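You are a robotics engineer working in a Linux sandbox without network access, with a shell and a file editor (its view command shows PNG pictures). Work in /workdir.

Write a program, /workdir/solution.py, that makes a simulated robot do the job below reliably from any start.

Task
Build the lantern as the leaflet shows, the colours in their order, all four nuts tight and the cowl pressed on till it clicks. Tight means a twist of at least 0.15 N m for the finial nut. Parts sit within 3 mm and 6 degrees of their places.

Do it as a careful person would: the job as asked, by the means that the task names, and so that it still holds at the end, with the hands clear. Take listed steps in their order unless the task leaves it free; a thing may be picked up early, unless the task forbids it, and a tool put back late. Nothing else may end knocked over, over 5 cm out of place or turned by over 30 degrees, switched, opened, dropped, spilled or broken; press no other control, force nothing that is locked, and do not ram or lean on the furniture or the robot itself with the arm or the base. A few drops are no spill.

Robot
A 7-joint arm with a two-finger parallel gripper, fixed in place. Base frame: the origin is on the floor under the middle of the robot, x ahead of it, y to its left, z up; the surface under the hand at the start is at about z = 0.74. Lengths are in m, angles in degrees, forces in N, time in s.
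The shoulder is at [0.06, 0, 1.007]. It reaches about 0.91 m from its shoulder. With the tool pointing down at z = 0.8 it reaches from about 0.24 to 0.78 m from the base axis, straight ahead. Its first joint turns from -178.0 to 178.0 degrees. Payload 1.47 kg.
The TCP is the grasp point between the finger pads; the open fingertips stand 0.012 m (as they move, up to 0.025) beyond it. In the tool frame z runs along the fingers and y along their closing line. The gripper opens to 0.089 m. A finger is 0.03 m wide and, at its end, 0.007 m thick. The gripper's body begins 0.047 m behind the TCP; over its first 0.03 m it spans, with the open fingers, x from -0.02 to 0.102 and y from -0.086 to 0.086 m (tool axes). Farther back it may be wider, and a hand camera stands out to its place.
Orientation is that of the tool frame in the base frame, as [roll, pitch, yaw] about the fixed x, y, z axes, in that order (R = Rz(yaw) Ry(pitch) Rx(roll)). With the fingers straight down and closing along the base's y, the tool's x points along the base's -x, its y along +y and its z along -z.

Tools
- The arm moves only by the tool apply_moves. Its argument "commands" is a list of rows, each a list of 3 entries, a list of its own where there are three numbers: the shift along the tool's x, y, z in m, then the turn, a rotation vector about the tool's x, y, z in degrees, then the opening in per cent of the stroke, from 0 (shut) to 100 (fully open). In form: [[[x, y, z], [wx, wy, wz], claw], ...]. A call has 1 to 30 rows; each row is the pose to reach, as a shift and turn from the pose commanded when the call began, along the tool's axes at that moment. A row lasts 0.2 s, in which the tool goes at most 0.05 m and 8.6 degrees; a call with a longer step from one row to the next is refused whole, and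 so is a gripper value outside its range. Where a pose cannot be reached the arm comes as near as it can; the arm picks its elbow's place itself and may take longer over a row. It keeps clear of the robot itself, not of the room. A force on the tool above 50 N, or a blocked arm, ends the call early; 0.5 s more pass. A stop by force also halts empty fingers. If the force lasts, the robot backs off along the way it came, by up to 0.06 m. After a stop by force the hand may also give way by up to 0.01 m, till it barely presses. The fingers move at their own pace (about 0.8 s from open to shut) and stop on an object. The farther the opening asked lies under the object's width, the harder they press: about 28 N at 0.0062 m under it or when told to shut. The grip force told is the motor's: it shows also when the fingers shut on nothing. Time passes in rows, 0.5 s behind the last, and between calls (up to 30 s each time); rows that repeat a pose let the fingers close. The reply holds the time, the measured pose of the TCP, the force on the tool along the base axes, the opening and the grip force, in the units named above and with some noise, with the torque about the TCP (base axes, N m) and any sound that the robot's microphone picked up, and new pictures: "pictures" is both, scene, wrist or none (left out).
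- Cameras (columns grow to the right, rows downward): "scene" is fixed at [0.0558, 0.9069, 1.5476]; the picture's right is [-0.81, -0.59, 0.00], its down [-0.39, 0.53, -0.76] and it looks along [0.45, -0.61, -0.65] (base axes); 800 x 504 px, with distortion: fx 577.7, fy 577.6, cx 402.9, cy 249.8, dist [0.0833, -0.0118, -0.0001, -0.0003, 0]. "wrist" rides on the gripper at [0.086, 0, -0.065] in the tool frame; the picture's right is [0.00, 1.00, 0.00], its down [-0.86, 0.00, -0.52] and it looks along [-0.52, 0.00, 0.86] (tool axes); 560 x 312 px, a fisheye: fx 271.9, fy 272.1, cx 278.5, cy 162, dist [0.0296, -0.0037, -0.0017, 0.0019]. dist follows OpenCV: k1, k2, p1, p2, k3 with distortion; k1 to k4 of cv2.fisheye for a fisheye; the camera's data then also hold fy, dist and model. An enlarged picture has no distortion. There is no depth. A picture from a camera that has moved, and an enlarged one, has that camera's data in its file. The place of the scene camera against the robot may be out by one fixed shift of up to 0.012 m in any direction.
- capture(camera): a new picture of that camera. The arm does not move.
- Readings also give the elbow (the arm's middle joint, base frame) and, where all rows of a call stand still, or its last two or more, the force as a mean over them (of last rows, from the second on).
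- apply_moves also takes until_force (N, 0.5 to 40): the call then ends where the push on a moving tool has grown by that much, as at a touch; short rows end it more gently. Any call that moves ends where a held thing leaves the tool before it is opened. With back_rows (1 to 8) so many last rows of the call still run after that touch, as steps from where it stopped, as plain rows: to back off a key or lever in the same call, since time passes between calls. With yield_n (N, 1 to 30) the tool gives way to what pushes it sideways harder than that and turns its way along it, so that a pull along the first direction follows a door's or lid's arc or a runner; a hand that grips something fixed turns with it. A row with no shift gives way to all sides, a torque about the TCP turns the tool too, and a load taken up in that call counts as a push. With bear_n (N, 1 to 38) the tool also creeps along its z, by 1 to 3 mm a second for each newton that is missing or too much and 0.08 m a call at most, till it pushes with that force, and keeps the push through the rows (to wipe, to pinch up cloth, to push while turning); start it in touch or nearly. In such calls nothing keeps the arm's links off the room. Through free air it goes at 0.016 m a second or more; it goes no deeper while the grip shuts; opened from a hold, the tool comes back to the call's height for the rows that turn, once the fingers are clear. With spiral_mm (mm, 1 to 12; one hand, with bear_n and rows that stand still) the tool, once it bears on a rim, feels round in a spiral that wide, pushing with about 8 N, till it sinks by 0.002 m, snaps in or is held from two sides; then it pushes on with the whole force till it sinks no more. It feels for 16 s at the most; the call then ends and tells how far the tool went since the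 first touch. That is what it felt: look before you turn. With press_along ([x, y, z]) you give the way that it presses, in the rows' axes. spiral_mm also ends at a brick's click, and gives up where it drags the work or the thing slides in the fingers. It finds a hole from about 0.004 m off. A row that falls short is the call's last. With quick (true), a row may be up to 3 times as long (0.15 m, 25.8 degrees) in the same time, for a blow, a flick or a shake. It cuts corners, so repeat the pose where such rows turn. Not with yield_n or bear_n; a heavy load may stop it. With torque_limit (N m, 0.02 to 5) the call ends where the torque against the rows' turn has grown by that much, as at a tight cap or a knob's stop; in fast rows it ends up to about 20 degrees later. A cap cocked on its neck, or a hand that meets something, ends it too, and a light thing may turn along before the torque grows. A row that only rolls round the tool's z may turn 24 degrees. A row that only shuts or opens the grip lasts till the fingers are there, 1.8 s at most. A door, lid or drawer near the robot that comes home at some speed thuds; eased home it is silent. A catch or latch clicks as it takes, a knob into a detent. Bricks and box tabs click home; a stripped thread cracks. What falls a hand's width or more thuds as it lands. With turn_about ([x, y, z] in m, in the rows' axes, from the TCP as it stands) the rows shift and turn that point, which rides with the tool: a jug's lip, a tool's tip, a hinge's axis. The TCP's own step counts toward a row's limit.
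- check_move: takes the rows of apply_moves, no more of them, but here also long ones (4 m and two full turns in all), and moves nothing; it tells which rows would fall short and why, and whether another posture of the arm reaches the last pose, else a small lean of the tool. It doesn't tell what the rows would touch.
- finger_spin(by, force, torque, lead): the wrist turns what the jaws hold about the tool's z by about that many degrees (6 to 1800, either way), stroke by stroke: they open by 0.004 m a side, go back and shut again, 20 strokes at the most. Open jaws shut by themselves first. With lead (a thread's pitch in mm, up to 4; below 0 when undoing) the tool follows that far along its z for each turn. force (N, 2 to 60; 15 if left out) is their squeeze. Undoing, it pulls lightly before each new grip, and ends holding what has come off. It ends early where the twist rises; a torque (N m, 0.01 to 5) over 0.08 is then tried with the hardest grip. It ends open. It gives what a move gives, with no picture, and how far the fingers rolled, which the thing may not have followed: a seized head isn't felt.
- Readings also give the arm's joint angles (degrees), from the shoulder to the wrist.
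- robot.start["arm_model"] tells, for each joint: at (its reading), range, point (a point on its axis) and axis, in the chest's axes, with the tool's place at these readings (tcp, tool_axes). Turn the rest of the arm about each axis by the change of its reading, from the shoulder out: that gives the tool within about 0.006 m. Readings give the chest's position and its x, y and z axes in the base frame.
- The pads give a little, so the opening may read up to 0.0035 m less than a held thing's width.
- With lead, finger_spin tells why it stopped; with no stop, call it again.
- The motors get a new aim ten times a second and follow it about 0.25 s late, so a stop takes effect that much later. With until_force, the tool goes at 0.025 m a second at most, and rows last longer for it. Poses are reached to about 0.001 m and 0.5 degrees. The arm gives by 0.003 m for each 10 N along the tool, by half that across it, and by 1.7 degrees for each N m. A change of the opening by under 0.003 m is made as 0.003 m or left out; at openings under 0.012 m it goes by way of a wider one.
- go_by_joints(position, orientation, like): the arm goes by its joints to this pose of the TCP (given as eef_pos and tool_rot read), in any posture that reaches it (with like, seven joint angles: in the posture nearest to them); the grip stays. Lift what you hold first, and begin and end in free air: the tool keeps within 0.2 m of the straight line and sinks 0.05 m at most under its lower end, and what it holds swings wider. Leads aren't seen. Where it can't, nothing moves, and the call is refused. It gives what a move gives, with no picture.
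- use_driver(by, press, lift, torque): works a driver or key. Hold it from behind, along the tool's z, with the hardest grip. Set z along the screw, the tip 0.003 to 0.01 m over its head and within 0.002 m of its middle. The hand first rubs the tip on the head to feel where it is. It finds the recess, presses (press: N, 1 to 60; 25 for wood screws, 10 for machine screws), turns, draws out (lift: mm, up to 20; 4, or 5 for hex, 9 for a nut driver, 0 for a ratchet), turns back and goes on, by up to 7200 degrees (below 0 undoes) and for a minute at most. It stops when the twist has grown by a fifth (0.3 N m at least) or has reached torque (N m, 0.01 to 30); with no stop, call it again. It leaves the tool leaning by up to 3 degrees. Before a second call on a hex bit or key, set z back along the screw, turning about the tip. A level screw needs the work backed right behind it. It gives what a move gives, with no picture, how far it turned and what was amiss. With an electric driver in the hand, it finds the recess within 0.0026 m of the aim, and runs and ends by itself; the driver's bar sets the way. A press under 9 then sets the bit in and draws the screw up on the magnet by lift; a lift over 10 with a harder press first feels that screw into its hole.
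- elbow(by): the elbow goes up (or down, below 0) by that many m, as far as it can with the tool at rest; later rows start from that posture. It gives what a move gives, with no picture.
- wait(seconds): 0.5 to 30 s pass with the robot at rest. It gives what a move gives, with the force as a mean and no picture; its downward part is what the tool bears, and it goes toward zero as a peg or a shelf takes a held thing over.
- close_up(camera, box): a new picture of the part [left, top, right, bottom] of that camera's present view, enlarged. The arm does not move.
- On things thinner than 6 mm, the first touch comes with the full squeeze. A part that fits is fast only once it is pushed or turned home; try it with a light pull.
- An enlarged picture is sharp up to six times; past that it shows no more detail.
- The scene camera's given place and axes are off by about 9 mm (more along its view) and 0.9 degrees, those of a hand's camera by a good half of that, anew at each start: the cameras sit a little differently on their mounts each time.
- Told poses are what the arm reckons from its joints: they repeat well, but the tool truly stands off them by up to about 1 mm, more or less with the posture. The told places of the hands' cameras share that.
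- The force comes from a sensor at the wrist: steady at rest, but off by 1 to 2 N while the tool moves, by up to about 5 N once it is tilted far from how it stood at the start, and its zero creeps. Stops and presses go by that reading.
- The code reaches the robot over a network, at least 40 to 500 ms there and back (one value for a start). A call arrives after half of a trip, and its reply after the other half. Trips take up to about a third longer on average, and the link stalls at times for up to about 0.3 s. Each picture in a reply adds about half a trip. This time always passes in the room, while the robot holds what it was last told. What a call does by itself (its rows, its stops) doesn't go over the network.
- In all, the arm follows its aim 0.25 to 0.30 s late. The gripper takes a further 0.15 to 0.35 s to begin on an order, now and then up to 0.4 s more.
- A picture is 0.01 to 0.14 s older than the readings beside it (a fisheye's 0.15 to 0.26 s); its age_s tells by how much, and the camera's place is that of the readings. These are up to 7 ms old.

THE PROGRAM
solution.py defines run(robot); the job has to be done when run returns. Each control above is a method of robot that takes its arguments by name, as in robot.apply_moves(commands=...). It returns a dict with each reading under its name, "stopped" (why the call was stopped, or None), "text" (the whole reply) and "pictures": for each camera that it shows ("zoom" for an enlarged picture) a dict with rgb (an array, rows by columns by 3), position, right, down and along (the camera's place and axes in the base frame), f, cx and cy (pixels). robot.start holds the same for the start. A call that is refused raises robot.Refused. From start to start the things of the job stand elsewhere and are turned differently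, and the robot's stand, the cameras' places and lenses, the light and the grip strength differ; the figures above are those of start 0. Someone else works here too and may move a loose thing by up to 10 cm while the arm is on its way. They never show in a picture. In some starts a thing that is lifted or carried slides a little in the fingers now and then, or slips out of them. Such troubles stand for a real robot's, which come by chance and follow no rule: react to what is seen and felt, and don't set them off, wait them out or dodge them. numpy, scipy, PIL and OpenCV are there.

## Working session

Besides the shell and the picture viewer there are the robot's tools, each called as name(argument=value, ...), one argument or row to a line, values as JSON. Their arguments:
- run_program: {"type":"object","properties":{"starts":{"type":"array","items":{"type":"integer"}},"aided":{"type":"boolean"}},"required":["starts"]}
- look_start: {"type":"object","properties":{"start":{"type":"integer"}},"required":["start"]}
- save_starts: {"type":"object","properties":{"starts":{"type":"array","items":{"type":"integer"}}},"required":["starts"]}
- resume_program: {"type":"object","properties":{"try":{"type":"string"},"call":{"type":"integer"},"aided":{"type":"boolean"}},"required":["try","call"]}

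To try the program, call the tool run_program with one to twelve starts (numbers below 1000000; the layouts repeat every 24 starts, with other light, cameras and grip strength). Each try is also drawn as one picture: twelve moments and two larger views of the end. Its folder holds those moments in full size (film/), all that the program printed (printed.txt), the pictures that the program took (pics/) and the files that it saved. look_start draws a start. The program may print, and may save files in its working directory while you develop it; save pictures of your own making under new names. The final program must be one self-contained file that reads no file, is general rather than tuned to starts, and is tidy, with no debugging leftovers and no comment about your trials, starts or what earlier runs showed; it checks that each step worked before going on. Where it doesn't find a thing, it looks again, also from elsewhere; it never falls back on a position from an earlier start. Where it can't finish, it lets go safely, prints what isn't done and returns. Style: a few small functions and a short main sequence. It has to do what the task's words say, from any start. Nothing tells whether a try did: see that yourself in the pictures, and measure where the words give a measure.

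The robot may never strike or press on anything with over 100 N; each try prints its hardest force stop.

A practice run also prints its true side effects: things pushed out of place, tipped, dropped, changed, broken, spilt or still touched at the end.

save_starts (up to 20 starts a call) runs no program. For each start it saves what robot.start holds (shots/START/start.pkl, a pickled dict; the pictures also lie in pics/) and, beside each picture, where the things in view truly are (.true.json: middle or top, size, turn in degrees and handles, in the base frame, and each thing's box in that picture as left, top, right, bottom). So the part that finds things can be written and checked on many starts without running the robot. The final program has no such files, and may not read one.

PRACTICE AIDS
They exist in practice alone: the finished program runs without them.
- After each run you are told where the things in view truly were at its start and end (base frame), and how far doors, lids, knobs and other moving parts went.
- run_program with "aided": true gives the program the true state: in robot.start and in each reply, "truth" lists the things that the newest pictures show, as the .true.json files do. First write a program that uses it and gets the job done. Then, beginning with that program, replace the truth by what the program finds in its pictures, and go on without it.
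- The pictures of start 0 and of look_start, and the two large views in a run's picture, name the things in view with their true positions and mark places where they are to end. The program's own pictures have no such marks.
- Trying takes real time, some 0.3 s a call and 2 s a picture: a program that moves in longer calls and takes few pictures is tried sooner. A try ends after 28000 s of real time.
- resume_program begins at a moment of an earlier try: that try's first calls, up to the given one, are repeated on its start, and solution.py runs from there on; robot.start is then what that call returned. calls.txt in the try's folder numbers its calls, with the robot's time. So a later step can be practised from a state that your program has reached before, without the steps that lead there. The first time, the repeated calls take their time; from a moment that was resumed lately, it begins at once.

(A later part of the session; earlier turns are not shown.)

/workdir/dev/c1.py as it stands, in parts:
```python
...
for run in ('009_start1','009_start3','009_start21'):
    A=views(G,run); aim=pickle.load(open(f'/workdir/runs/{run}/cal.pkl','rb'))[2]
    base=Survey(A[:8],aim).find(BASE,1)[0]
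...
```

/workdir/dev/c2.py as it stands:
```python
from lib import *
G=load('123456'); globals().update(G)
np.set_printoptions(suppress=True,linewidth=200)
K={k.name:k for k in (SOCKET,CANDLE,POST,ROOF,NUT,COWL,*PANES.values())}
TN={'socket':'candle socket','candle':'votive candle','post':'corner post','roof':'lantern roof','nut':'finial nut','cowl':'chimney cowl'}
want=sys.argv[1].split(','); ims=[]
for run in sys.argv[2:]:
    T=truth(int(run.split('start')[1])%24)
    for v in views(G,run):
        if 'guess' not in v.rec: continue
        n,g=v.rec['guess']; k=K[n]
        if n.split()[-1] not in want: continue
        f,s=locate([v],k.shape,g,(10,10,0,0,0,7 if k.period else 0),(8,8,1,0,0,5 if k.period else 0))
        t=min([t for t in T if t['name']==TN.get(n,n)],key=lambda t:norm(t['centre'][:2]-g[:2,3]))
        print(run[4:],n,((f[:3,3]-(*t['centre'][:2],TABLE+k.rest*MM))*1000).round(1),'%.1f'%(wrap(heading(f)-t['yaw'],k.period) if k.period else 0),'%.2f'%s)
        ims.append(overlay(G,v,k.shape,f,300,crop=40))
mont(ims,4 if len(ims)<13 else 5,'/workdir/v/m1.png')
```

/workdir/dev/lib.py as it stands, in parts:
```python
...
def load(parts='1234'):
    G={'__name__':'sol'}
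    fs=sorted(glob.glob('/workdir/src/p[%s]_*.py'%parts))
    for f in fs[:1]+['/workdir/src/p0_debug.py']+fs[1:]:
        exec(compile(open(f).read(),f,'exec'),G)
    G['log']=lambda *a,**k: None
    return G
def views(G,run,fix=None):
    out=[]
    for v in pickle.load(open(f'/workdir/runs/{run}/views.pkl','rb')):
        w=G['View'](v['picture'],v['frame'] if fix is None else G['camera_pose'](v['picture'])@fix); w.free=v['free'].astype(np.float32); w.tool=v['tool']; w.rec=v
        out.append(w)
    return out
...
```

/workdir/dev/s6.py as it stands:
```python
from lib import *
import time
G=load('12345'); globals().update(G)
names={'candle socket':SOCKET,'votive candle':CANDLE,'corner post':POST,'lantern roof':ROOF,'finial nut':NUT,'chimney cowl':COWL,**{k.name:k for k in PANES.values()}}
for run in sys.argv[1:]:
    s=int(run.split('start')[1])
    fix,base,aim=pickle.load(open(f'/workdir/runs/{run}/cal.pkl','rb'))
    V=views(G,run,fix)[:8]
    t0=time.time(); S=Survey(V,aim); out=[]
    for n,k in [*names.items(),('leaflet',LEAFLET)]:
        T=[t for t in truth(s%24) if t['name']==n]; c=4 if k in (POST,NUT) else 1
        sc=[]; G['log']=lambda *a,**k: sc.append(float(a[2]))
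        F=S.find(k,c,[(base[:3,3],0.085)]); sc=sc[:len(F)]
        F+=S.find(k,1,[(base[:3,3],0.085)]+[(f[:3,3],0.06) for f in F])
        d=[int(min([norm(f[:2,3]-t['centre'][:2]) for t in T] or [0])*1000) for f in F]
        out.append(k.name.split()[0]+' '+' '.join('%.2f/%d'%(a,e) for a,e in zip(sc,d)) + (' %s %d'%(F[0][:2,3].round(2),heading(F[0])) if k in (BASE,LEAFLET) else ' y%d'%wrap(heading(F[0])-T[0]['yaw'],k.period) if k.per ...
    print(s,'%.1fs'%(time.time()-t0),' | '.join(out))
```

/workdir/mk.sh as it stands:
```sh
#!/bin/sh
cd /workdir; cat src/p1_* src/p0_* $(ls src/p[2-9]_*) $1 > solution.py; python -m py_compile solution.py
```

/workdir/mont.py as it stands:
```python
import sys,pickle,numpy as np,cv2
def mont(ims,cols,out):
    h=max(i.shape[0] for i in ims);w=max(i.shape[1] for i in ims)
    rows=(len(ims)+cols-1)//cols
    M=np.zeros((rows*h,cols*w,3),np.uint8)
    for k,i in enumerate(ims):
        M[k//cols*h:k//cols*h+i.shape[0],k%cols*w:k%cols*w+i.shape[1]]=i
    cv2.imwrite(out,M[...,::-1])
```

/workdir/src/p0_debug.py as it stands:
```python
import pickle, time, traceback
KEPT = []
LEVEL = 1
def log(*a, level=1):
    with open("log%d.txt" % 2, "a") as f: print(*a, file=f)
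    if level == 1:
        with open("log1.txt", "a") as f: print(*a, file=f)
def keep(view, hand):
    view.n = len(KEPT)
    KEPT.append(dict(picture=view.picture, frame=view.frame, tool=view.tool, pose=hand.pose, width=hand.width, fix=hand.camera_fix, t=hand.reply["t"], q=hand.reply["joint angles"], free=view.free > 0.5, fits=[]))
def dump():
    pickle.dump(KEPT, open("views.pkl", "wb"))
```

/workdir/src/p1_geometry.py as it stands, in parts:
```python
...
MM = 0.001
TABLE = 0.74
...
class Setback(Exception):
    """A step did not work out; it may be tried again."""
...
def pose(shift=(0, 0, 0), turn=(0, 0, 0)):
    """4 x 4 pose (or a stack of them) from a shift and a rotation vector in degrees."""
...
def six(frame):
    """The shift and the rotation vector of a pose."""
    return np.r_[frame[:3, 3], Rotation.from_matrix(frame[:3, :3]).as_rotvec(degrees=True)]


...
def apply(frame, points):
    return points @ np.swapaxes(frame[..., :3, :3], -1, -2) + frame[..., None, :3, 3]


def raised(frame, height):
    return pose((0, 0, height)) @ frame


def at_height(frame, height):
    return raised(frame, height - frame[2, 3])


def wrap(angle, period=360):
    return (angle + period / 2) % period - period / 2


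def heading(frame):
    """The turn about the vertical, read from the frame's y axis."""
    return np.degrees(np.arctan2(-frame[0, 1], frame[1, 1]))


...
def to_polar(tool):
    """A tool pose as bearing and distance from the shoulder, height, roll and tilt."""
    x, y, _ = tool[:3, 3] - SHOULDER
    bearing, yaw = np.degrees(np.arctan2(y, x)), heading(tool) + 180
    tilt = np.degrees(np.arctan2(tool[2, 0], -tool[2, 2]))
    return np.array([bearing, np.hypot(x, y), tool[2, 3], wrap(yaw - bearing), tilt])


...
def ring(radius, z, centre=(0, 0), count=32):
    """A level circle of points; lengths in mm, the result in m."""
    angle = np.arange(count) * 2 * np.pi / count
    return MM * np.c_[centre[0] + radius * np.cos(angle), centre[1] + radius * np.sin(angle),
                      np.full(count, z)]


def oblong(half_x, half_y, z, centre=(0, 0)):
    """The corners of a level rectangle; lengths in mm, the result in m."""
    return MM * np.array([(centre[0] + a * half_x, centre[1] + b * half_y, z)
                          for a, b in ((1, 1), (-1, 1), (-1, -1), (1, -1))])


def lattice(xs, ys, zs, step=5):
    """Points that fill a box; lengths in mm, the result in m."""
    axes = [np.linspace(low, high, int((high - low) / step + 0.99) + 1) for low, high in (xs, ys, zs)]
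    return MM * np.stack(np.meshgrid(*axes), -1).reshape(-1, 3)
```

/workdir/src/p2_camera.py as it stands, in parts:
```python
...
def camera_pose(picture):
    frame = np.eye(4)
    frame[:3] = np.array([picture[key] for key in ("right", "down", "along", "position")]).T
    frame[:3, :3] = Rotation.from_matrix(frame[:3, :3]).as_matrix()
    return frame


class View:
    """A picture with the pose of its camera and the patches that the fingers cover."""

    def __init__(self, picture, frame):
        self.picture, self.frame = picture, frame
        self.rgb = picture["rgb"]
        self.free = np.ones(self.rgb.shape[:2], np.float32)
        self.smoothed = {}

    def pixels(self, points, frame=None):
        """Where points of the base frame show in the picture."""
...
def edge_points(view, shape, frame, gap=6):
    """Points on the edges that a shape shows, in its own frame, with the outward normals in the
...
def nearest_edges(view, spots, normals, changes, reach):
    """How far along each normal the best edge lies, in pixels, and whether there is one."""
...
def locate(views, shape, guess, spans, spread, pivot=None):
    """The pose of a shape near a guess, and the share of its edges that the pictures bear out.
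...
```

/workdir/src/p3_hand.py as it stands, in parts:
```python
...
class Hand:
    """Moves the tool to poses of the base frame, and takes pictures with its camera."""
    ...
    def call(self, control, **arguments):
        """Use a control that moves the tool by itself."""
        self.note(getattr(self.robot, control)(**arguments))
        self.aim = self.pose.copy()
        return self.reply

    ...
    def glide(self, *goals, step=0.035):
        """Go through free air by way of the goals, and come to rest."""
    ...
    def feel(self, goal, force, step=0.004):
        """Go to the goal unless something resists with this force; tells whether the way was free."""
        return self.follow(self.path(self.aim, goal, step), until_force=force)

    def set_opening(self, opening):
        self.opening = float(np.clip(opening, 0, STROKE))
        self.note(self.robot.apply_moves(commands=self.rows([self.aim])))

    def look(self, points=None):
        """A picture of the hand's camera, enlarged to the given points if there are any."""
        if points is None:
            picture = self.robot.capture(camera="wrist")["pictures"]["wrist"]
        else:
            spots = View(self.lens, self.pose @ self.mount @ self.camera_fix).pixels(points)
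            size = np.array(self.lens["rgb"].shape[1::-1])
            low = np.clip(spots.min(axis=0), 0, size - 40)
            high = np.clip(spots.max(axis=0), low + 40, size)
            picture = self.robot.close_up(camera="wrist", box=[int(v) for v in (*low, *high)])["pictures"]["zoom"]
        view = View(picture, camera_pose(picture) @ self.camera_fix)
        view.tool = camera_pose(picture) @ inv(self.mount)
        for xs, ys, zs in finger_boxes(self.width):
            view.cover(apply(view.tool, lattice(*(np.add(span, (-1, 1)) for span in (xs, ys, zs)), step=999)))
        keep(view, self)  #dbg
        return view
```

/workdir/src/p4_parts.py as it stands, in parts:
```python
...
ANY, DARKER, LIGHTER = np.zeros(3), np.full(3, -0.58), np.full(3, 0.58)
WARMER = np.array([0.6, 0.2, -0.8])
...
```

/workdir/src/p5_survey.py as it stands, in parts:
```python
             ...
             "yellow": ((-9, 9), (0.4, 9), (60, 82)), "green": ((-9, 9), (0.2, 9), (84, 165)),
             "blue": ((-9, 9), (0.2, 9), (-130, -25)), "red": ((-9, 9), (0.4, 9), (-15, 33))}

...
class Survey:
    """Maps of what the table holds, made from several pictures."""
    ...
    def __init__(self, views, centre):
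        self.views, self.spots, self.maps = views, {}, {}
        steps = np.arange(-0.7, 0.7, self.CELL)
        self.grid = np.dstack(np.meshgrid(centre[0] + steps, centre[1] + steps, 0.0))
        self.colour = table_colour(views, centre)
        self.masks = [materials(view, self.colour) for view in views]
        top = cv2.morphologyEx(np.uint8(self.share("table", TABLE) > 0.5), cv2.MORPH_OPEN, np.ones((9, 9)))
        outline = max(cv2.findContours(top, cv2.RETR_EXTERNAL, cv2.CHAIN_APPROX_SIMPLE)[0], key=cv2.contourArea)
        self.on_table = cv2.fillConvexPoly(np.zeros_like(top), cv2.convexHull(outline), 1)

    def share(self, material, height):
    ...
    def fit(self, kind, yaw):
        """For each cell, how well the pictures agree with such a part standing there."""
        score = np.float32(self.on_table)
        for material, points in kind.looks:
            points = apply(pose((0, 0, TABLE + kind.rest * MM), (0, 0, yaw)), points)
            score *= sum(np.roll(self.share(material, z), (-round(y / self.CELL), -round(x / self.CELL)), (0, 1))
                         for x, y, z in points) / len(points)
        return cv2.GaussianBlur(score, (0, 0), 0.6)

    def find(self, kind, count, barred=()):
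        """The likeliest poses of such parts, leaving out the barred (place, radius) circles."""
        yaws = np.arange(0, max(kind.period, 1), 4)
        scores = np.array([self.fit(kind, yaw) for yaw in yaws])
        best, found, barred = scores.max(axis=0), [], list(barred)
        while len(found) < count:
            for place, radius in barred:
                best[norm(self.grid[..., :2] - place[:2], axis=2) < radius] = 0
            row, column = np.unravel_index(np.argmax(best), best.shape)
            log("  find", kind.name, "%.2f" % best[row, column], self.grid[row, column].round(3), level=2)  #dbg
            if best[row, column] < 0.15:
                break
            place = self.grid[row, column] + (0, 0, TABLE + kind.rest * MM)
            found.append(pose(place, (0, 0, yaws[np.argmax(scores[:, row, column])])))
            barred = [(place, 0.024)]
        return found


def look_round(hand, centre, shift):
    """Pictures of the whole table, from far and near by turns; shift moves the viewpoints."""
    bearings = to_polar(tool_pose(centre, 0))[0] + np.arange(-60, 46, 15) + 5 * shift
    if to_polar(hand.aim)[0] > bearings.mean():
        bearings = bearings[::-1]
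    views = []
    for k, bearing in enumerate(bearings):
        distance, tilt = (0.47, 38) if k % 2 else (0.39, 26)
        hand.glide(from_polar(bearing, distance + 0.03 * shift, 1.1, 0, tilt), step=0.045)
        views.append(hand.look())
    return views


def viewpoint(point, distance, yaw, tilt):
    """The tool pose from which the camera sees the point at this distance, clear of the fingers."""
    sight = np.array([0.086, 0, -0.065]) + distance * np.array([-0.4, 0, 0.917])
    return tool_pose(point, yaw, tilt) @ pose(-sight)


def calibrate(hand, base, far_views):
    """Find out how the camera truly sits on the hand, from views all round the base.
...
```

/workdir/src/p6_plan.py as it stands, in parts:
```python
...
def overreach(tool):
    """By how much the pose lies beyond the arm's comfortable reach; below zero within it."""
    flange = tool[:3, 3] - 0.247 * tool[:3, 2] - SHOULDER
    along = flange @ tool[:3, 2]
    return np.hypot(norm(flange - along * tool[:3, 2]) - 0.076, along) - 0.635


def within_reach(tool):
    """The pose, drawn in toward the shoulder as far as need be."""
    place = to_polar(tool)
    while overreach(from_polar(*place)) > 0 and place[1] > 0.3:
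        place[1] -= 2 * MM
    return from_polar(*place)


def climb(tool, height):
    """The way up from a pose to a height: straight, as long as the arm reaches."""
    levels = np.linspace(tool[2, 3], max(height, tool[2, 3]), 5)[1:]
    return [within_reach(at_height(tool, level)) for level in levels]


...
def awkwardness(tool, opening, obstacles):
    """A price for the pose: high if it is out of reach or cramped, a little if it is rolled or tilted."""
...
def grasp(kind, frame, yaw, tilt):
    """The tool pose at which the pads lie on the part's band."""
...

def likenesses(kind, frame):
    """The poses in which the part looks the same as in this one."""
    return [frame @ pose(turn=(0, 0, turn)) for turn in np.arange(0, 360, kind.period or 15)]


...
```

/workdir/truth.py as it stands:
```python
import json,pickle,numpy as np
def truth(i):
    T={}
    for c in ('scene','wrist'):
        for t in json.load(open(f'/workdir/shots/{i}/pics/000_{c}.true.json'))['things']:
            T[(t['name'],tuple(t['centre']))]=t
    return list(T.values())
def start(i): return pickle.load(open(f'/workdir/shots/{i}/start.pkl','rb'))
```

View /workdir/v/m1.png

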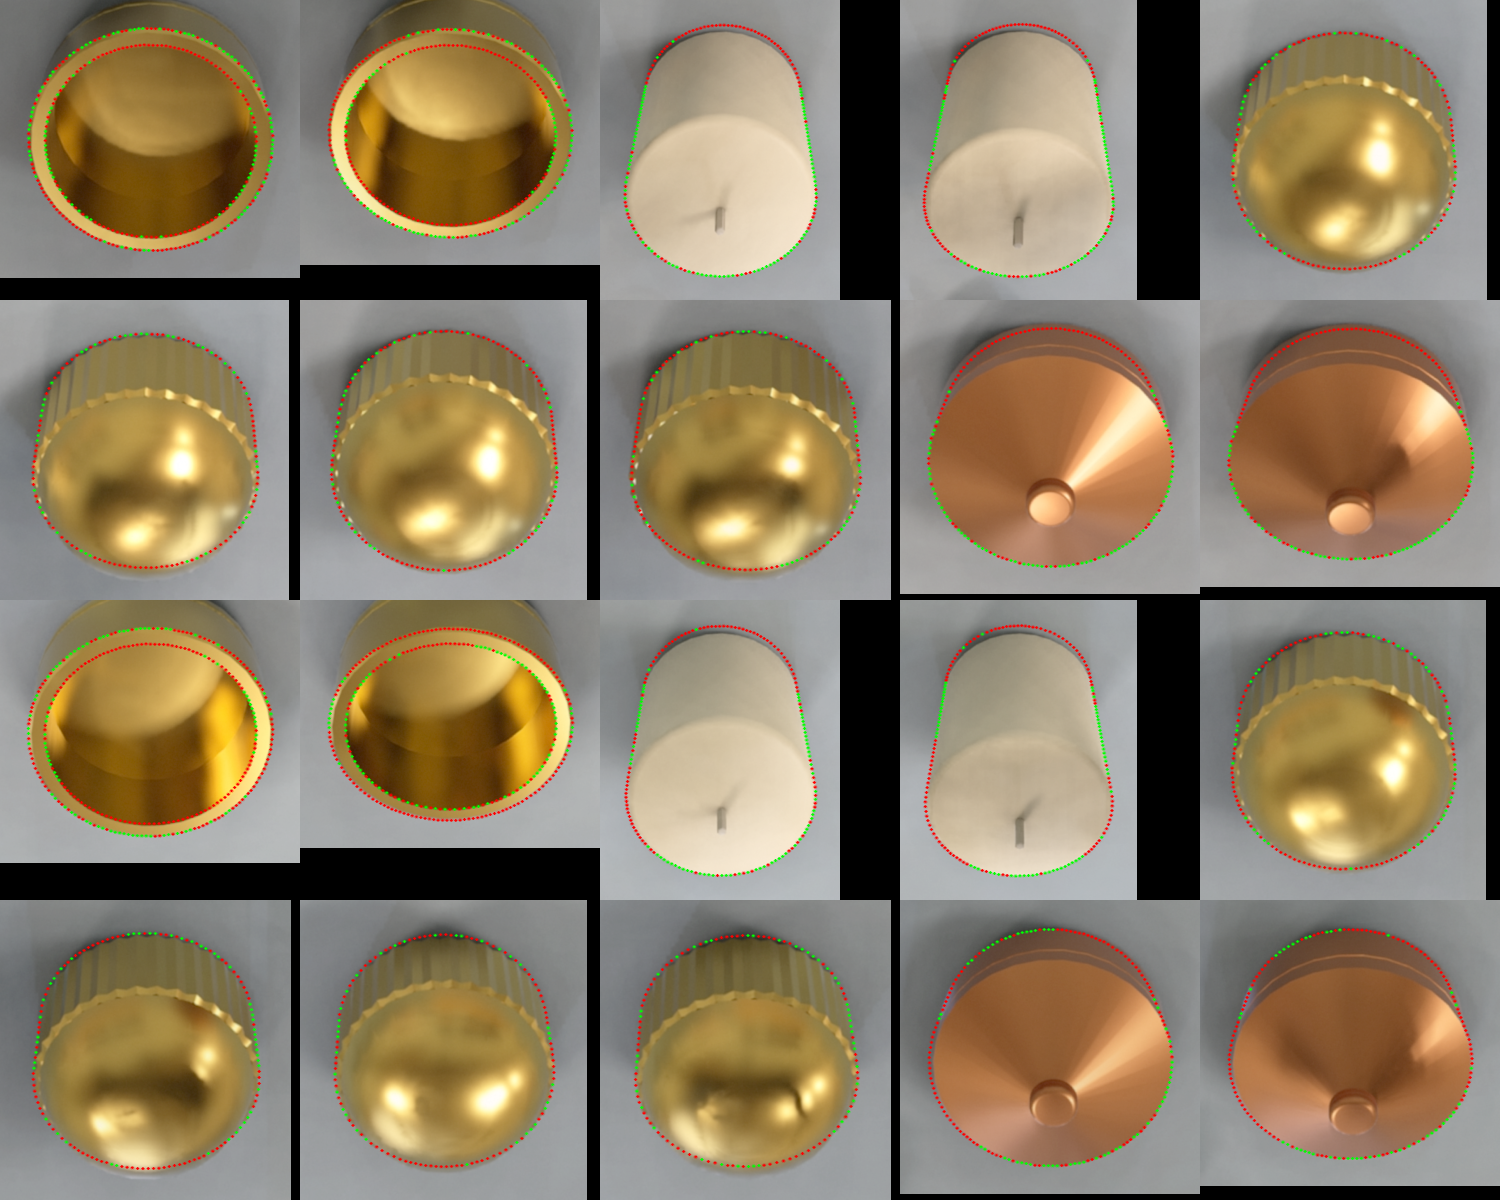

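```bash
cd /workdir && python - <<'EOF'
s=open('src/p3_hand.py').read()
s=s.replace('''box=[int(v) for v in (*low, *high)])["pictures"]["zoom"]
''','''box=[int(v) for v in (*low, *high)])["pictures"]["zoom"]
            picture = shrunk(picture, 600)
''')
open('src/p3_hand.py','w').write(s)
s=open('src/p2_camera.py').read()
s=s.replace('''class View:''','''def shrunk(picture, focal):
    """The picture at no more than this focal length."""
    size = len(picture["rgb"])
    scale = round(size * min(1, focal / picture["f"])) / size
    rgb = cv2.resize(picture["rgb"], None, fx=scale, fy=scale, interpolation=cv2.INTER_AREA)
    centre = {key: (picture[key] + 0.5) * scale - 0.5 for key in ("cx", "cy")}
    return {**picture, **centre, "rgb": rgb, "f": picture["f"] * scale}


class View:''')
open('src/p2_camera.py','w').write(s)
s=open('dev/lib.py').read()
s=s.replace("        w=G['View']","        if v['picture'].get('model')!='fisheye' and v['picture']['f']>610:\n            v['picture']=G['shrunk'](v['picture'],600); v['free']=cv2.resize(v['free'].astype(np.float32),v['picture']['rgb'].shape[1::-1],interpolation=cv2.INTER_AREA)\n        w=G['View']")
open('dev/lib.py','w').write(s)
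EOF
cd dev; cat > c3.py <<'EOF'
from lib import *
from scipy.optimize import least_squares
G=load('123456'); globals().update(G)
np.set_printoptions(suppress=True,linewidth=200)
CREAM=np.array([.75,.3,-.55])
def lathe(*prof): return np.vstack([ring(r,z,count=48) for r,z in prof])
M={'socket':(lambda p:[("loop",ANY,ring(p[0],p[2],count=48)),("loop",DARKER,ring(p[1],p[2],count=48)),("solid",WARMER,lathe((p[3]-1,0),(p[3],1),(p[3],p[2]-.5)))],[22.4,19.4,20,22.5]),
 'candle':(lambda p:[("solid",CREAM,lathe((p[0]-p[2],0),(p[0],p[2]),(p[0],p[1]-p[3]),(p[0]-p[3],p[1])))],[18.45,45,1.5,.5]),
 'nut':(lambda p:[("solid",WARMER,lathe((p[0]-p[4],0),(p[0],p[4]),(p[0],p[1]),*[(p[2]*np.cos(a),p[1]+(p[3]-p[1])*np.sin(a)) for a in np.radians([15,30,45,60,75])]))],[12.4,11,12,19,.3]),
 'cowl':(lambda p:[("solid",WARMER,lathe((p[0],0),(p[1],p[2]))),("loop",ANY,ring(p[1],p[2],count=48)),("loop",ANY,ring(p[3],p[4]))],[19.85,21,14,3,27])}
for n,(fn,p0) in M.items():
    data=[]
    for run in ('010_start21','010_start18'):
        z=pickle.load(open(f'/workdir/runs/{run}/cal.pkl','rb'))[1][2,3]
        V=[v for v in views(G,run) if v.rec.get('guess',[0])[0]==n]
        for a,b in zip(V[::2],V[1::2]):
            data.append([[a,b],locate([a,b],fn(p0),at_height(a.rec['guess'][1],z),(10,10,0,0,0,0),(8,8,0,0,0,0))[0]])
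    p=np.array(p0,float); x=np.zeros(2*len(data))
    for reach in (6,4,3,2):
        obs=[]
        for i,(V,f) in enumerate(data):
            f=pose((*x[2*i:2*i+2]*MM,0))@f
            for v in V:
                for e,el in enumerate(fn(p)):
                    P,N,C=edge_points(v,[el],f,3); S=v.pixels(apply(f,P)); o,ok=nearest_edges(v,S,N,C,reach); obs.append((i,v,e,(S+N*o[:,None])[ok]))
        def res(q):
            sh=fn(q[:len(p)]); out=[]
            for i,v,e,E in obs:
                S=v.pixels(apply(pose((*q[len(p)+2*i:len(p)+2*i+2]*MM,0))@data[i][1],sh[e][2])); H=S[cv2.convexHull(np.float32(S),returnPoints=False)[:,0]]
                d=np.roll(H,-1,0)-H; nn=d[:,::-1]*(1,-1)/(norm(d,axis=1)[:,None]+1e-12); out.append((((E[:,None]-H)*nn).sum(-1)).max(1))
            return np.r_[np.concatenate(out),(q[:len(p)]-p0)/1.0]
        r=least_squares(res,np.r_[p,x],loss='cauchy',f_scale=.7,diff_step=None,x_scale=1,max_nfev=15); p,x=r.x[:len(p)],r.x[len(p):]
    print(n,p.round(2),'med',np.median(abs(r.fun)).round(2),[[round(locate([v],fn(p),f,(0,)*6,(3,3,1,0,0,0))[1],2) for v in V] for V,f in data])
EOF
python c3.py | sed 's/np.float64//g'; python c2.py post,pane,roof 010_start18
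```

```text
socket [21.89 19.28 19.64 22.27] med 0.18 [[(0.75), (0.71)], [(0.68), (0.62)]]
candle [18.54 44.8   1.43  2.7 ] med 0.14 [[(0.84), (0.89)], [(0.82), (0.78)]]
nut [12.29 10.9  11.1  18.36  0.  ] med 0.2 [[(0.85), (0.71)], [(0.81), (0.74)], [(0.77), (0.64)], [(0.74), (0.74)]]
cowl [20.46 20.83 14.12  3.18 26.89] med 0.21 [[(0.84), (0.8)], [(0.74), (0.7)]]
start18 post [-0.3  0.9  0. ] 1.6 0.54
start18 post [ 0.1  1.  -0. ] 1.7 0.60
start18 post [4.3 2.3 0. ] 16.2 0.45
start18 post [3.9 2.1 0. ] 16.1 0.52
start18 green pane [-0.1  0.5 -0.1] 0.8 0.64
start18 green pane [-0.1 -0.2 -0.2] 0.8 0.59
start18 red pane [-395.1 -786.2    0. ] -22.2 0.03
start18 red pane [-395.6 -787.7   -0. ] -24.7 0.03
start18 yellow pane [-0.   1.  -0.1] 0.8 0.60
start18 yellow pane [ 0.1  0.9 -0. ] 0.8 0.51
start18 blue pane [ 2.2 12.8  0. ] 1.0 0.45
start18 blue pane [ 1.1  6.4 -0. ] 1.1 0.32
start18 roof [0.1 1.1 1.1] 0.4 0.75
start18 roof [0.  1.2 1.4] 0.3 0.72
```

View /workdir/v/m1.png

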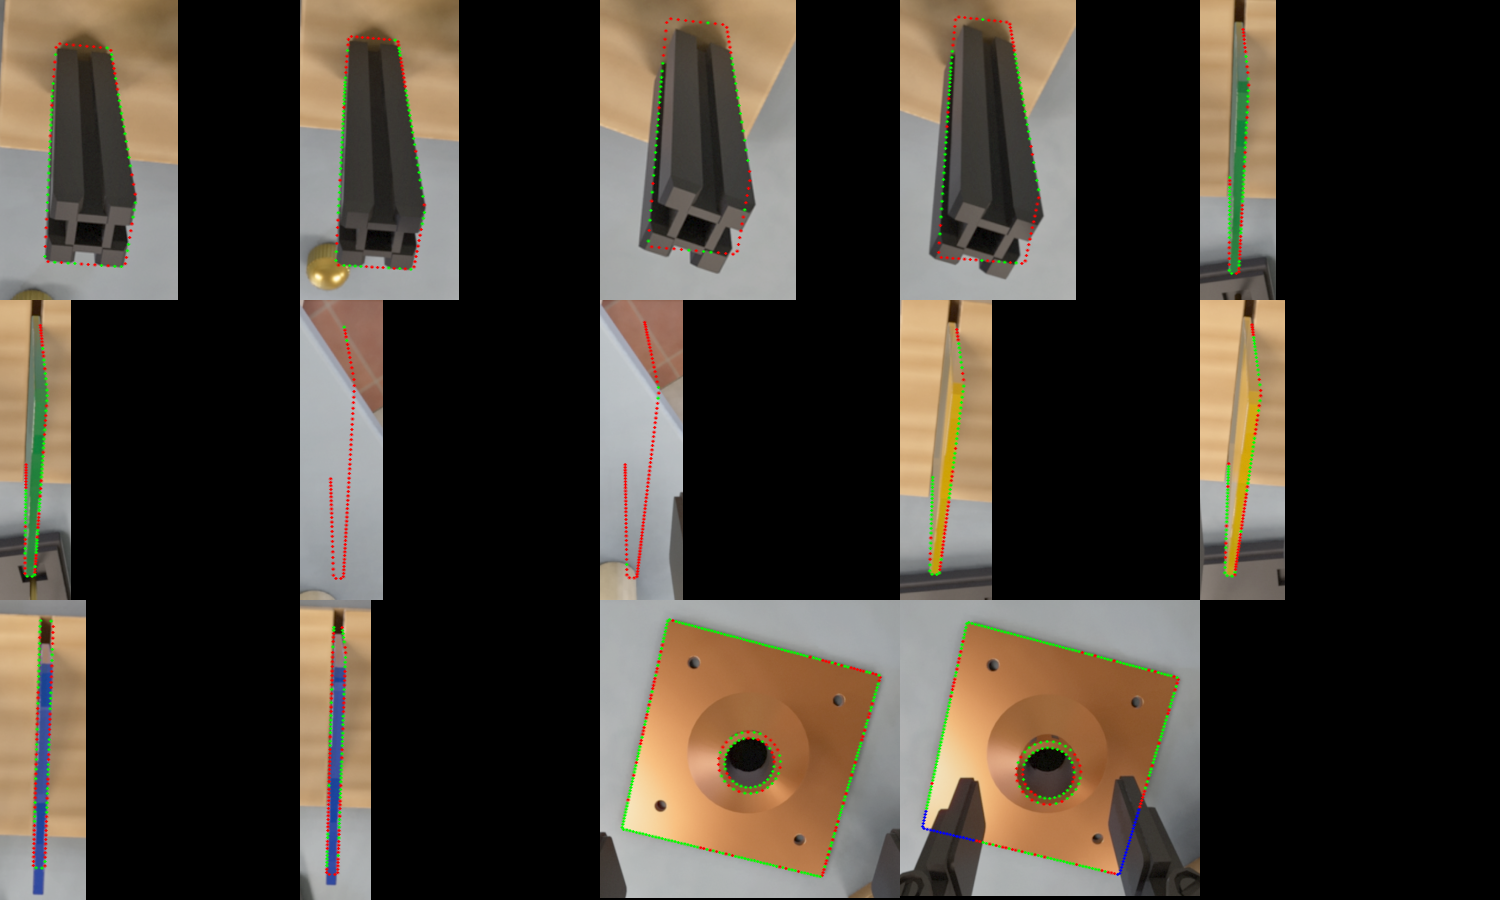

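```bash
cd /workdir && cat > src/p4_parts.py <<'EOF'
# ---------------------------------------------------------------- the parts

@dataclass(eq=False)
class Kind:
    """What is known of a sort of part, in mm. Its frame stands at the middle of its foot, z up."""
    name: str
    looks: list                 # (material, points): what a survey sees at these points
    bulk: np.ndarray            # points that the hand has to keep clear of
    shape: list = None          # its edges, for edge_points
    period: float = 0           # it looks alike after this turn; 0 for a round part
    width: float = 0            # what it measures between the fingers
    band: tuple = None          # the heights between which the fingers touch it
    rest: float = 0             # how high its foot stands above the table where it is laid out
    stand: np.ndarray = None    # its share of the rack that it stands in
    lift: float = 10            # how far it has to go straight up to come free
    travel: float = 0           # how far above its seat it first meets the lantern


def disc(radius, z):
    return np.vstack([ring(radius, z, count=12), ring(radius / 2, z, count=6)])


def border(half_x, half_y, z, step=20):
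    points = lattice((-half_x, half_x), (-half_y, half_y), (z, z), step)
    return points[(np.abs(points[:, :2]) / MM > (half_x - 0.1, half_y - 0.1)).any(axis=1)]


def lathe(*profile, centre=(0, 0), count=32):
    """Points on a round body, from (radius, height) pairs."""
    return np.vstack([ring(radius, z, centre, count) for radius, z in profile])


def block(half_x, half_y, *heights):
    return np.vstack([oblong(half_x, half_y, z) for z in heights])


def pane(colour, tint):
    return Kind(colour + " pane", period=180, width=4, band=(76, 100), rest=12, lift=65, travel=100,
                looks=[(colour, lattice((-33, 33), (0, 0), (52, 88), 20)),
                       ("not " + colour, lattice((-52, 52), (0, 0), (68, 88), 104)),
                       ("wood", lattice((-44, 44), (-16, 16), (12, 12), 88))],
                bulk=lattice((-41, 41), (-2, 2), (10, 100), 8), stand=lattice((-50, 50), (-25, 25), (13, 13), 8),
                shape=[("stump", np.array(tint), block(41.3, 2, 20, 100))])


# Changes of colour across an edge, from outside to inside.
ANY, DARKER = np.zeros(3), np.full(3, -0.58)
WARMER, CREAMIER = np.array([0.6, 0.2, -0.8]), np.array([0.75, 0.3, -0.55])

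CORNERS = [(48, 48), (48, -48), (-48, 48), (-48, -48)]
RECESSES = [("loop", DARKER, ring(23.14, 18))] + [("loop", DARKER, oblong(10.38, 10.38, 18, at)) for at in CORNERS]
ROD_TIPS = [("stump", WARMER, lathe((3, 120), (3, 132), (2, 134), centre=at, count=16)) for at in CORNERS]
LEANING = pose(turn=(0, 30, 0))

LEAFLET = Kind("leaflet", period=360, bulk=apply(LEANING, lattice((0, 0), (-210, 210), (0, 297), 10)),
               looks=[("paper", apply(LEANING, lattice((0, 0), (-200, 200), (10, 90), 40))),
                      ("table", lattice((-15, -15), (-200, 200), (0, 0), 40)),
                      ("table", lattice((-10, 10), (-230, 230), (0, 0), 460))])
BASE = Kind("base", period=90, shape=[("solid", DARKER, block(74.8, 74.8, 0, 10))],
            looks=[("black", border(66, 66, 16)), ("black", disc(40, 16)), ("not black", border(85, 85, 16))],
            bulk=np.vstack([lattice((-75, 75), (-75, 75), (18, 18), 8)]
                           + [ring(3, z, at, 6) for at in CORNERS for z in range(22, 135, 8)]))
SOCKET = Kind("socket", width=44.5, band=(8, 20), travel=5, bulk=lathe((22.3, 0), (22.3, 10), (22.3, 20)),
              looks=[("brass", ring(17, 16, count=12)), ("table", ring(33, 4, count=12))],
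              shape=[("solid", WARMER, lathe((21.3, 0), (22.3, 1), (22.3, 19.2))), ("loop", ANY, ring(21.9, 19.7)),
                     ("loop", DARKER, ring(19.3, 19.7))])
CANDLE = Kind("candle", width=37, band=(25, 43), travel=18,
              looks=[("wax", disc(12, 40)), ("table", ring(36, 24, count=12))],
              bulk=lathe((18.5, 0), (18.5, 15), (18.5, 30), (18.5, 45), (1, 54)),
              shape=[("solid", CREAMIER, lathe((17.1, 0), (18.5, 1.4), (18.5, 42.3), (16, 45)))])
POST = Kind("post", period=90, width=20, band=(78, 105), rest=25, lift=45, travel=121,
            looks=[("black", lattice((0, 0), (0, 0), (10, 100), 30)), ("not black", ring(24, 100, count=12)),
                   ("wood", ring(22, 0, count=12))],
            bulk=lattice((-10, 10), (-10, 10), (0, 105), 10), stand=lattice((-30, 30), (-30, 30), (0, 0), 8),
            shape=[("solid", DARKER, np.vstack([oblong(9, 9, 0), block(10, 10, 1, 105)])),
                   ("loop", DARKER, oblong(3.4, 3.4, 105))])
GREEN, RED = pane("green", (-0.8, 0.3, -0.5)), pane("red", (0.3, -0.75, -0.55))
YELLOW, BLUE = pane("yellow", (0.35, 0.25, -0.9)), pane("blue", (-0.7, -0.6, 0.35))
ROOF = Kind("roof", period=90, width=32, band=(31, 52), travel=16,
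            looks=[("copper", border(62, 62, 4)), ("table", border(80, 80, 4))],
            bulk=np.vstack([lattice((-70, 70), (-70, 70), (5, 5), 8), lathe((28, 16), (16, 28), (16, 40), (16, 52))]),
            shape=[("solid", WARMER, block(70, 70, 0, 5)), ("loop", DARKER, ring(12.85, 52))]
            + [("loop", DARKER, ring(3.8, 5, at, 16)) for at in CORNERS])
NUT = Kind("nut", width=24.6, band=(2.5, 11), travel=11, bulk=lathe((12.3, 0), (12.3, 11), (6, 18)),
           looks=[("brass", disc(6, 12)), ("table", ring(20, 4, count=12))],
           shape=[("solid", WARMER, lathe((12.3, 0), (12.3, 10.9), (9.6, 14.6), (7.8, 16.2), (5.5, 17.4), (2.9, 18.1)))])
COWL = Kind("cowl", width=41.6, band=(4, 15), travel=10, bulk=lathe((21, 0), (21, 14), (4, 27)),
            looks=[("copper", ring(14, 16, count=12)), ("table", ring(31, 4, count=12))],
            shape=[("solid", WARMER, lathe((20.4, 0), (20.8, 14.1))), ("loop", ANY, ring(20.8, 14.1)),
                   ("loop", ANY, ring(3.2, 26.9, count=16))])

# The leaflet's steps: each part with its seat on the base; x points toward the leaflet, y to the left.
STEPS = [(kind, pose(np.multiply(seat, MM), (0, 0, turn))) for kind, seat, turn in (
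    [(SOCKET, (0, 0, 13), 0), (CANDLE, (0, 0, 15), 0)]
    + [(POST, (*at, 13), 0) for at in CORNERS]
    + [(GREEN, (0, 48, 18), 0), (RED, (48, 0, 18), 90), (YELLOW, (0, -48, 18), 0), (BLUE, (-48, 0, 18), 90)]
    + [(ROOF, (0, 0, 118), 0)]
    + [(NUT, (*at, 123), 0) for at in CORNERS]
    + [(COWL, (0, 0, 160), 0)])]


EOF
python - <<'EOF'
s=open('/workdir/src/p5_survey.py').read()
s=s.replace('''"red": ((-9, 9), (0.4, 9), (-15, 33))}''','''"red": ((-9, 9), (0.4, 9), (-15, 33)),
             "wood": ((-0.7, 0.7), (0.35, 0.9), (44, 64))}''')
s=s.replace("best[row, column] < 0.15","best[row, column] < 0.1")
open('/workdir/src/p5_survey.py','w').write(s)
s=open('/workdir/dev/s6.py').read()
s=s.replace("PANES.values()","(GREEN,RED,YELLOW,BLUE)").replace("    V=views(G,run,fix)[:8]","    V=views(G,run,fix if run>'010' else None)[:8]")
open('/workdir/dev/s6.py','w').write(s)
EOF
cd dev; python s6.py 009_start1 009_start3 010_start21 010_start18
```

```text
1 4.6s socket 0.37/4 0.29/233 | candle 0.82/8 0.14/433 | post 0.56/6 0.51/5 0.45/7 0.42/8 y-45 | roof 0.67/4 0.35/56 y1 | nut 0.53/2 0.52/2 0.49/4 0.41/4 0.28/158 | cowl 0.56/8 0.38/478 | green 0.38/1 y7 | red 0.47/1 y-5 | yellow 0.40/2 0.19/61 y-1 | blue 0.51/2 y7 | leaflet 0.85/0 0.66/0 [0.72 0.45] 4
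3 3.8s socket 0.58/8 0.27/348 | candle 0.87/9 0.14/989 | post 0.57/10 0.56/6 0.51/7 0.50/9 y6 | roof 0.80/7 0.39/59 y1 | nut 0.85/4 0.83/4 0.79/3 0.76/7 0.44/222 | cowl 0.83/8 0.44/684 | green 0.57/7 y-3 | red 0.45/7 y5 | yellow 0.59/4 0.13/60 y-3 | blue 0.43/8 y5 | leaflet 0.85/0 0.64/0 [0.74 0.3 ] 4
21 3.5s socket 0.58/3 0.27/267 | candle 0.91/1 0.54/559 | post 0.63/0 0.52/3 0.52/1 0.51/3 y6 | roof 0.84/1 0.38/60 y1 | nut 0.78/1 0.76/1 0.74/1 0.50/6 0.44/278 | cowl 0.88/1 0.43/435 | green 0.62/4 y5 | red 0.53/2 0.12/58 y5 | yellow 0.72/2 0.14/61 y5 | blue 0.59/4 0.11/66 y5 | leaflet 0.77/0 0.56/0 [-0.08  0.74] 92
18 3.8s socket 0.79/3 0.23/260 | candle 0.91/0 0.19/185 | post 0.62/3 0.57/0 0.57/4 0.50/4 y-1 | roof 0.76/4 0.37/63 y0 | nut 0.79/2 0.60/3 0.59/3 0.54/3 0.39/129 | cowl 0.85/1 0.36/653 | green 0.55/2 y3 | red 0.48/0 y-1 | yellow 0.57/3 0.13/60 y7 | blue 0.51/2 y-1 | leaflet 0.71/0 0.58/0 [0.8 0.4] 0
```

```bash
cd /workdir && python - <<'EOF'
s=open('src/p5_survey.py').read()
s=s.replace('''        self.on_table = cv2.fillConvexPoly(np.zeros_like(top), cv2.convexHull(outline), 1)
''','''        self.room = cv2.erode(cv2.fillConvexPoly(np.zeros_like(top), cv2.convexHull(outline), 1), np.ones((7, 7)))
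''').replace("np.float32(self.on_table)","np.float32(self.room)")
a=s.index('    def find('); b=s.index('def look_round')
s=s[:a]+'''    def occupy(self, points):
        """Rule out the room that these points take up."""
        for column, row in np.rint((points[:, :2] - self.grid[0, 0, :2]) / self.CELL).astype(int):
            cv2.circle(self.room, (column, row), 3, 0, -1)

    def find(self, kind, count, doubts=()):
        """The likeliest poses of such parts; the doubted places count for less."""
        yaws = np.arange(0, max(kind.period, 1), 4) if kind is not POST else [0]
        scores = np.array([self.fit(kind, yaw) for yaw in yaws])
        best, found = scores.max(axis=0), []
        for place in doubts:
            best[norm(self.grid[..., :2] - place[:2], axis=2) < 0.025] *= 0.6
        while len(found) < count and best.max() > 0.12:
            cell = np.unravel_index(np.argmax(best), best.shape)
            log("  find", kind.name, "%.2f" % best[cell], self.grid[cell].round(3), level=2)  #dbg
            found.append(pose(self.grid[cell] + (0, 0, TABLE + kind.rest * MM), (0, 0, yaws[np.argmax(scores[:, *cell])])))
            self.occupy(apply(found[-1], kind.bulk))
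            best *= self.room
        return found


'''+s[b:]
s=s.replace("np.argmax(scores[:, *cell])","scores.argmax(axis=0)[cell]")
open('src/p5_survey.py','w').write(s)
s=open('src/p6_plan.py').read()
a=s.index('def likenesses')
s=s[:a]+'''def likenesses(frame, period):
    """The poses in which a part of this period looks the same as in the given one."""
    return [frame @ pose(turn=(0, 0, turn)) for turn in np.arange(0, 360, period or 15)]


def best_seating(kind, seat, held, obstacles):
    """The price and the pose of the seat's likeness that the hand can best put the held part in."""
    def price(frame):
        tool = frame @ inv(held)
        too_far = overreach(raised(tool, (kind.travel + 15) * MM)) > 0
        return 100 if too_far else awkwardness(tool, (kind.width + 10) * MM, obstacles)

    return min(((price(frame), frame) for frame in likenesses(seat, kind.period)), key=lambda option: option[0])


def best_grasp(kind, frame, seat, obstacles):
    """The price, yaw and tilt of the best way to take a part, so that it lifts out and reaches its seat.
    Round parts are fitted upright: a tilt means that they have to be set down nearer first."""
    options = []
    for tilt in range(0, 51, 5):
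        for like in likenesses(frame, 0 if kind is ROOF else kind.period):
            tool = grasp(kind, frame, heading(like), tilt)
            price = 100 * (overreach(raised(tool, kind.lift * MM)) > 0) + 8 * (tilt > 0 and not kind.period)
            if price < 100:
                price += awkwardness(tool, (kind.width + 14) * MM, obstacles)
            if price < 100 and kind.period:
                price += best_seating(kind, seat, inv(tool) @ frame, obstacles)[0]
            options.append((price, heading(like), tilt))
        if min(options)[0] < tilt / 10 + 0.5:
            break
    return min(options)


'''
open('src/p6_plan.py','w').write(s)
EOF
cat > src/p7_bench.py <<'EOF'
# ---------------------------------------------------------------- the workbench

class Bench:
    """What stands where: the base, the parts that are fitted, the loose ones and the fixtures."""

    def __init__(self, hand):
        self.hand = hand
        camera = camera_pose(hand.robot.start["pictures"]["scene"])
        self.centre = camera[:3, 3] + camera[:3, 2] * (TABLE - camera[2, 3]) / camera[2, 2]
        self.base, self.surveys = None, 0
        self.loose, self.fitted, self.fixtures, self.doubts = [], [], [], []

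    def survey(self):
        """Look over the table for all that is still to be fitted."""
        hand = self.hand
        hand.glide(*climb(hand.aim, 1.08), step=0.03)
        views = look_round(hand, self.centre, (0, 1, -1)[self.surveys % 3])
        self.surveys += 1
        if self.base is None:
            self.set_out(views)
        survey = Survey(views, self.centre)
        survey.occupy(np.vstack([apply(self.base, BASE.bulk), *self.fixtures]))
        wanted = [kind for kind, _ in STEPS[len(self.fitted):]]
        self.loose = []
        for kind in sorted(set(wanted), key=lambda kind: (not kind.rest, -kind.width, kind.name)):
            self.loose += [(kind, frame) for frame in survey.find(kind, wanted.count(kind), self.doubts)]
        if self.surveys == 1:
            self.fixtures += [apply(frame, kind.stand) for kind, frame in self.loose if kind.rest]

    def set_out(self, views):
        """Find the base and the leaflet, and turn the base's frame toward the leaflet."""
        self.hand.call("elbow", by=0.3)
        survey = Survey(views, self.centre)
        bases, leaflets = survey.find(BASE, 1), survey.find(LEAFLET, 1)
        if not bases:
            raise Setback("the base was not found")
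        base = calibrate(self.hand, bases[0], views)
        ahead = heading(leaflets[0]) if leaflets else to_polar(base)[0]
        self.base = min(likenesses(base, 90), key=lambda frame: abs(wrap(heading(frame) - ahead)))
        self.fixtures = [apply(frame, LEAFLET.bulk) for frame in leaflets]
        for view in views:
            view.frame = camera_pose(view.picture) @ self.hand.camera_fix

    def obstacles(self):
        things = [(BASE, self.base)] + self.fitted + self.loose
        return np.vstack([apply(frame, kind.bulk) for kind, frame in things] + self.fixtures)

    def pop(self, kind):
        """Take the nearest loose part of a kind off the list."""
        choices = [k for k, (other, _) in enumerate(self.loose) if other is kind]
        if not choices:
            raise Setback(f"no {kind.name} was found")
        return self.loose.pop(min(choices, key=lambda k: to_polar(self.loose[k][1])[1]))[1]


EOF
cat > src/p8_work.py <<'EOF'
# ---------------------------------------------------------------- taking and fitting parts

def travel(hand, goal, hang=0.03):
    """Go up, across and down to the goal; hang is how far the load reaches below the TCP."""
    height = TABLE + 0.185 + hang
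    hand.glide(*climb(hand.aim, height), *climb(goal, height)[::-1], goal)


def look_at(hand, kind, frame, margin):
    corners = apply(frame, np.vstack([corners for _, _, corners in kind.shape]))
    return hand.look((corners[:, None] + block(margin, margin, -margin / 2, margin / 2)).reshape(-1, 3))


def inspect(hand, kind, frame):
    """Look at a laid-out part from above; returns its pose and the picture."""
    bearing, distance = to_polar(frame)[:2]
    yaw, tilt = bearing, np.clip((distance - 0.35) * 150, 0, 30)
    if kind.period == 180:
        yaw, tilt = bearing + wrap(heading(frame) + 90 - bearing, 180), 45 * (distance > 0.6)
    top = raised(frame, kind.band[0] * MM)[:3, 3]
    travel(hand, within_reach(viewpoint(top, max(0.22, 1.05 - top[2]), yaw, tilt)))
    view, turn = look_at(hand, kind, frame, 20), 45 if kind is POST else 10 * (kind.period > 0)
    frame, support = locate([view], kind.shape, frame, (12, 12, 0, 0, 0, turn), (9, 9, 0.7, 0, 0, turn))
    note(hand, "inspect", view, kind, frame, support)  #dbg
    if support < 0.4:
        raise Setback(f"the {kind.name} is not where it was seen")
    return frame, view


def take(hand, bench, kind, seat):
    """Grip a loose part; returns its pose in the tool's frame."""
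    frame, first_view = inspect(hand, kind, bench.pop(kind))
    price, yaw, tilt = best_grasp(kind, frame, seat, bench.obstacles())
    log("  grasp price %.1f roll %.0f tilt %.0f" % (price, wrap(yaw - to_polar(frame)[0]), tilt))  #dbg
    yaw -= heading(frame)
    hand.opening = (kind.width + 14) * MM
    travel(hand, grasp(kind, frame, heading(frame) + yaw, tilt) @ pose((0, 0, -0.05)))
    view, turn = look_at(hand, kind, frame, 10), 2 * (kind.period > 0)
    frame, support = locate([first_view, view], kind.shape, frame, (0,) * 6, (2, 2, 0.7, 0, 0, turn))
    note(hand, "near", view, kind, frame, support)  #dbg
    if not hand.feel(grasp(kind, frame, heading(frame) + yaw, tilt), 5):
        raise Setback(f"the fingers met something at the {kind.name}")
    hand.glide(hand.aim)
    across = (inv(hand.pose) @ frame)[1, 3]
    hand.set_opening(0)
    log("  closed", hand.width, hand.reply["finger_force"], hand.reply["wrist_force"], "across %.1f" % (across / MM))  #dbg
    if abs(hand.width / MM - kind.width + 1) > 3:
        raise Setback(f"the {kind.name} was not gripped")
    return pose((0, -across, 0)) @ inv(hand.pose) @ frame


def check_hold(hand, kind, held):
    frame = hand.pose @ held
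    view = look_at(hand, kind, frame, 10)
    frame, support = locate([view], kind.shape, frame, (4, 0, 6, 0, 6, 0), (2, 0.5, 2, 0.5, 2, 2 * (kind is ROOF)), hand.pose)
    note(hand, "hold", view, kind, frame, support)  #dbg
    log("    held change", (six(inv(held) @ inv(hand.pose) @ frame) * ([1000] * 3 + [1] * 3)).round(1), hand.width, hand.reply["wrist_force"])  #dbg
    return held


def line_up(hand, held, goal):
    """Bring the held part's foot right over the goal."""
    for _ in range(4):
        miss = (goal[:3, 3] - (hand.pose @ held)[:3, 3]) * (1, 1, 0)
        log("    miss", (miss / MM).round(2), six(inv(goal) @ hand.pose @ held)[3:].round(2), level=2)  #dbg
        if norm(miss) < 0.4 * MM:
            break
        hand.glide(pose(miss) @ hand.aim)


def insert(hand, bench, kind, seat, held):
    price, seat = best_seating(kind, seat, held, bench.obstacles())
    log("  seat price %.1f" % price, to_polar(seat @ inv(held)).round(2))  #dbg
    over = raised(seat, (kind.travel + 8) * MM)
    travel(hand, over @ inv(held), hang=norm(held[:3, 3]))
    held = check_hold(hand, kind, held)
    line_up(hand, held, over)
    free = hand.feel(raised(hand.aim, -(kind.travel + 14) * MM), 6)
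    log("  down", free, (six(inv(seat) @ hand.pose @ held) * ([1000] * 3 + [1] * 3)).round(1), hand.reply["wrist_force"], hand.reply["torque"], hand.reply.get("sound"))  #dbg
    return seat


def let_go(hand, kind):
    hand.set_opening((kind.width + 12) * MM)
    hand.glide(hand.aim @ pose((0, 0, -0.04)), step=0.015)


EOF
cat >> src/p0_debug.py <<'EOF'
def note(hand, what, view, kind, frame, support):
    KEPT[view.n]["fits"].append((what, kind.name, frame, support))
    tr = hand.robot.last_truth if hasattr(hand.robot, "last_truth") else None
    log("  %s #%d %s" % (what, view.n, kind.name), (frame[:3, 3] * 1000).round(1), "yaw %.1f" % heading(frame), "sup %.2f" % support, "t %.0f" % hand.reply["t"])
np.set_printoptions(suppress=True, linewidth=200)
EOF
cat > dev/e8.py <<'EOF'
def run(robot):
    try:
        hand = Hand(robot)
        bench = Bench(hand)
        bench.survey()
        for kind, seat in STEPS[:11]:
            log(kind.name.upper())
            seat = bench.base @ seat
            held = take(hand, bench, kind, seat)
            check_hold(hand, kind, held)
            hand.glide(*climb(hand.aim, hand.aim[2, 3] + kind.lift * MM), step=0.012)
            check_hold(hand, kind, held)
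            seat = insert(hand, bench, kind, seat, held)
            let_go(hand, kind)
            bench.fitted.append((kind, seat))
    except Exception:
        log(traceback.format_exc())
    dump()
EOF
./mk.sh dev/e8.py
```

```text
(no output)
```

run_program(
  starts=[6],
)

```text
start 6: the program ran to its end; ended at 351 s after 177 calls; force stops 0; side effects: none; picture: runs/011_start6/film.png
truly, at the start (base frame, m): candle socket middle [0.425, -0.143, 0.75], turned 89.0 degrees; votive candle middle [0.338, 0.088, 0.767], turned 63.0 degrees; corner post middle [0.588, -0.039, 0.818], turned -98.0 degrees; blue pane middle [0.49, 0.289, 0.802], turned -101.0 degrees; corner post middle [0.579, -0.099, 0.818], turned -98.0 degrees; yellow pane middle [0.392, 0.309, 0.802], turned -101.0 degrees; corner post middle [0.571, -0.158, 0.818], turned -98.0 degrees; red pane middle [0.539, 0.279, 0.802], turned -101.0 degrees; corner post middle [0.562, -0.217, 0.818], turned -98.0 degrees; green pane middle [0.441, 0.299, 0.802], turned -101.0 degrees; lantern roof middle [0.488, 0.477, 0.766], turned -69.0 degrees; finial nut middle [0.382, 0.186, 0.749], turned 70.0 degrees; finial nut middle [0.389, 0.018, 0.749], turned -5.0 degrees; finial nut middle [0.727, 0.115, 0.749], turned 124.0 degrees; finial nut middle [0.362, -0.201, 0.749], turned -17.0 degrees; chimney cowl middle [0.375, -0.041, 0.753], turned 36.0 degrees
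truly, at the end (base frame, m): candle socket middle [0.5, 0.1, 0.764], turned 105.0 degrees; votive candle middle [0.501, 0.1, 0.785], turned 63.0 degrees; corner post middle [0.548, 0.052, 0.807], turned -90.0 degrees; blue pane middle [0.49, 0.289, 0.802], turned -101.0 degrees; corner post middle [0.548, 0.148, 0.807], turned -90.0 degrees; yellow pane middle [0.392, 0.309, 0.802], turned -101.0 degrees; corner post middle [0.452, 0.148, 0.807], turned -90.0 degrees; red pane middle [0.548, 0.1, 0.809], turned -90.0 degrees; corner post middle [0.452, 0.052, 0.807], turned -90.0 degrees; green pane middle [0.501, 0.148, 0.809], turned 180.0 degrees; lantern roof middle [0.488, 0.477, 0.766], turned -69.0 degrees; finial nut middle [0.382, 0.186, 0.749], turned 70.0 degrees; finial nut middle [0.389, 0.018, 0.749], turned -5.0 degrees; finial nut middle [0.362, -0.201, 0.749], turned -17.0 degrees; chimney cowl middle [0.375, -0.041, 0.753], turned 36.0 degrees; slotted block middle [0.466, 0.294, 0.756], turned -101.0 degrees
```

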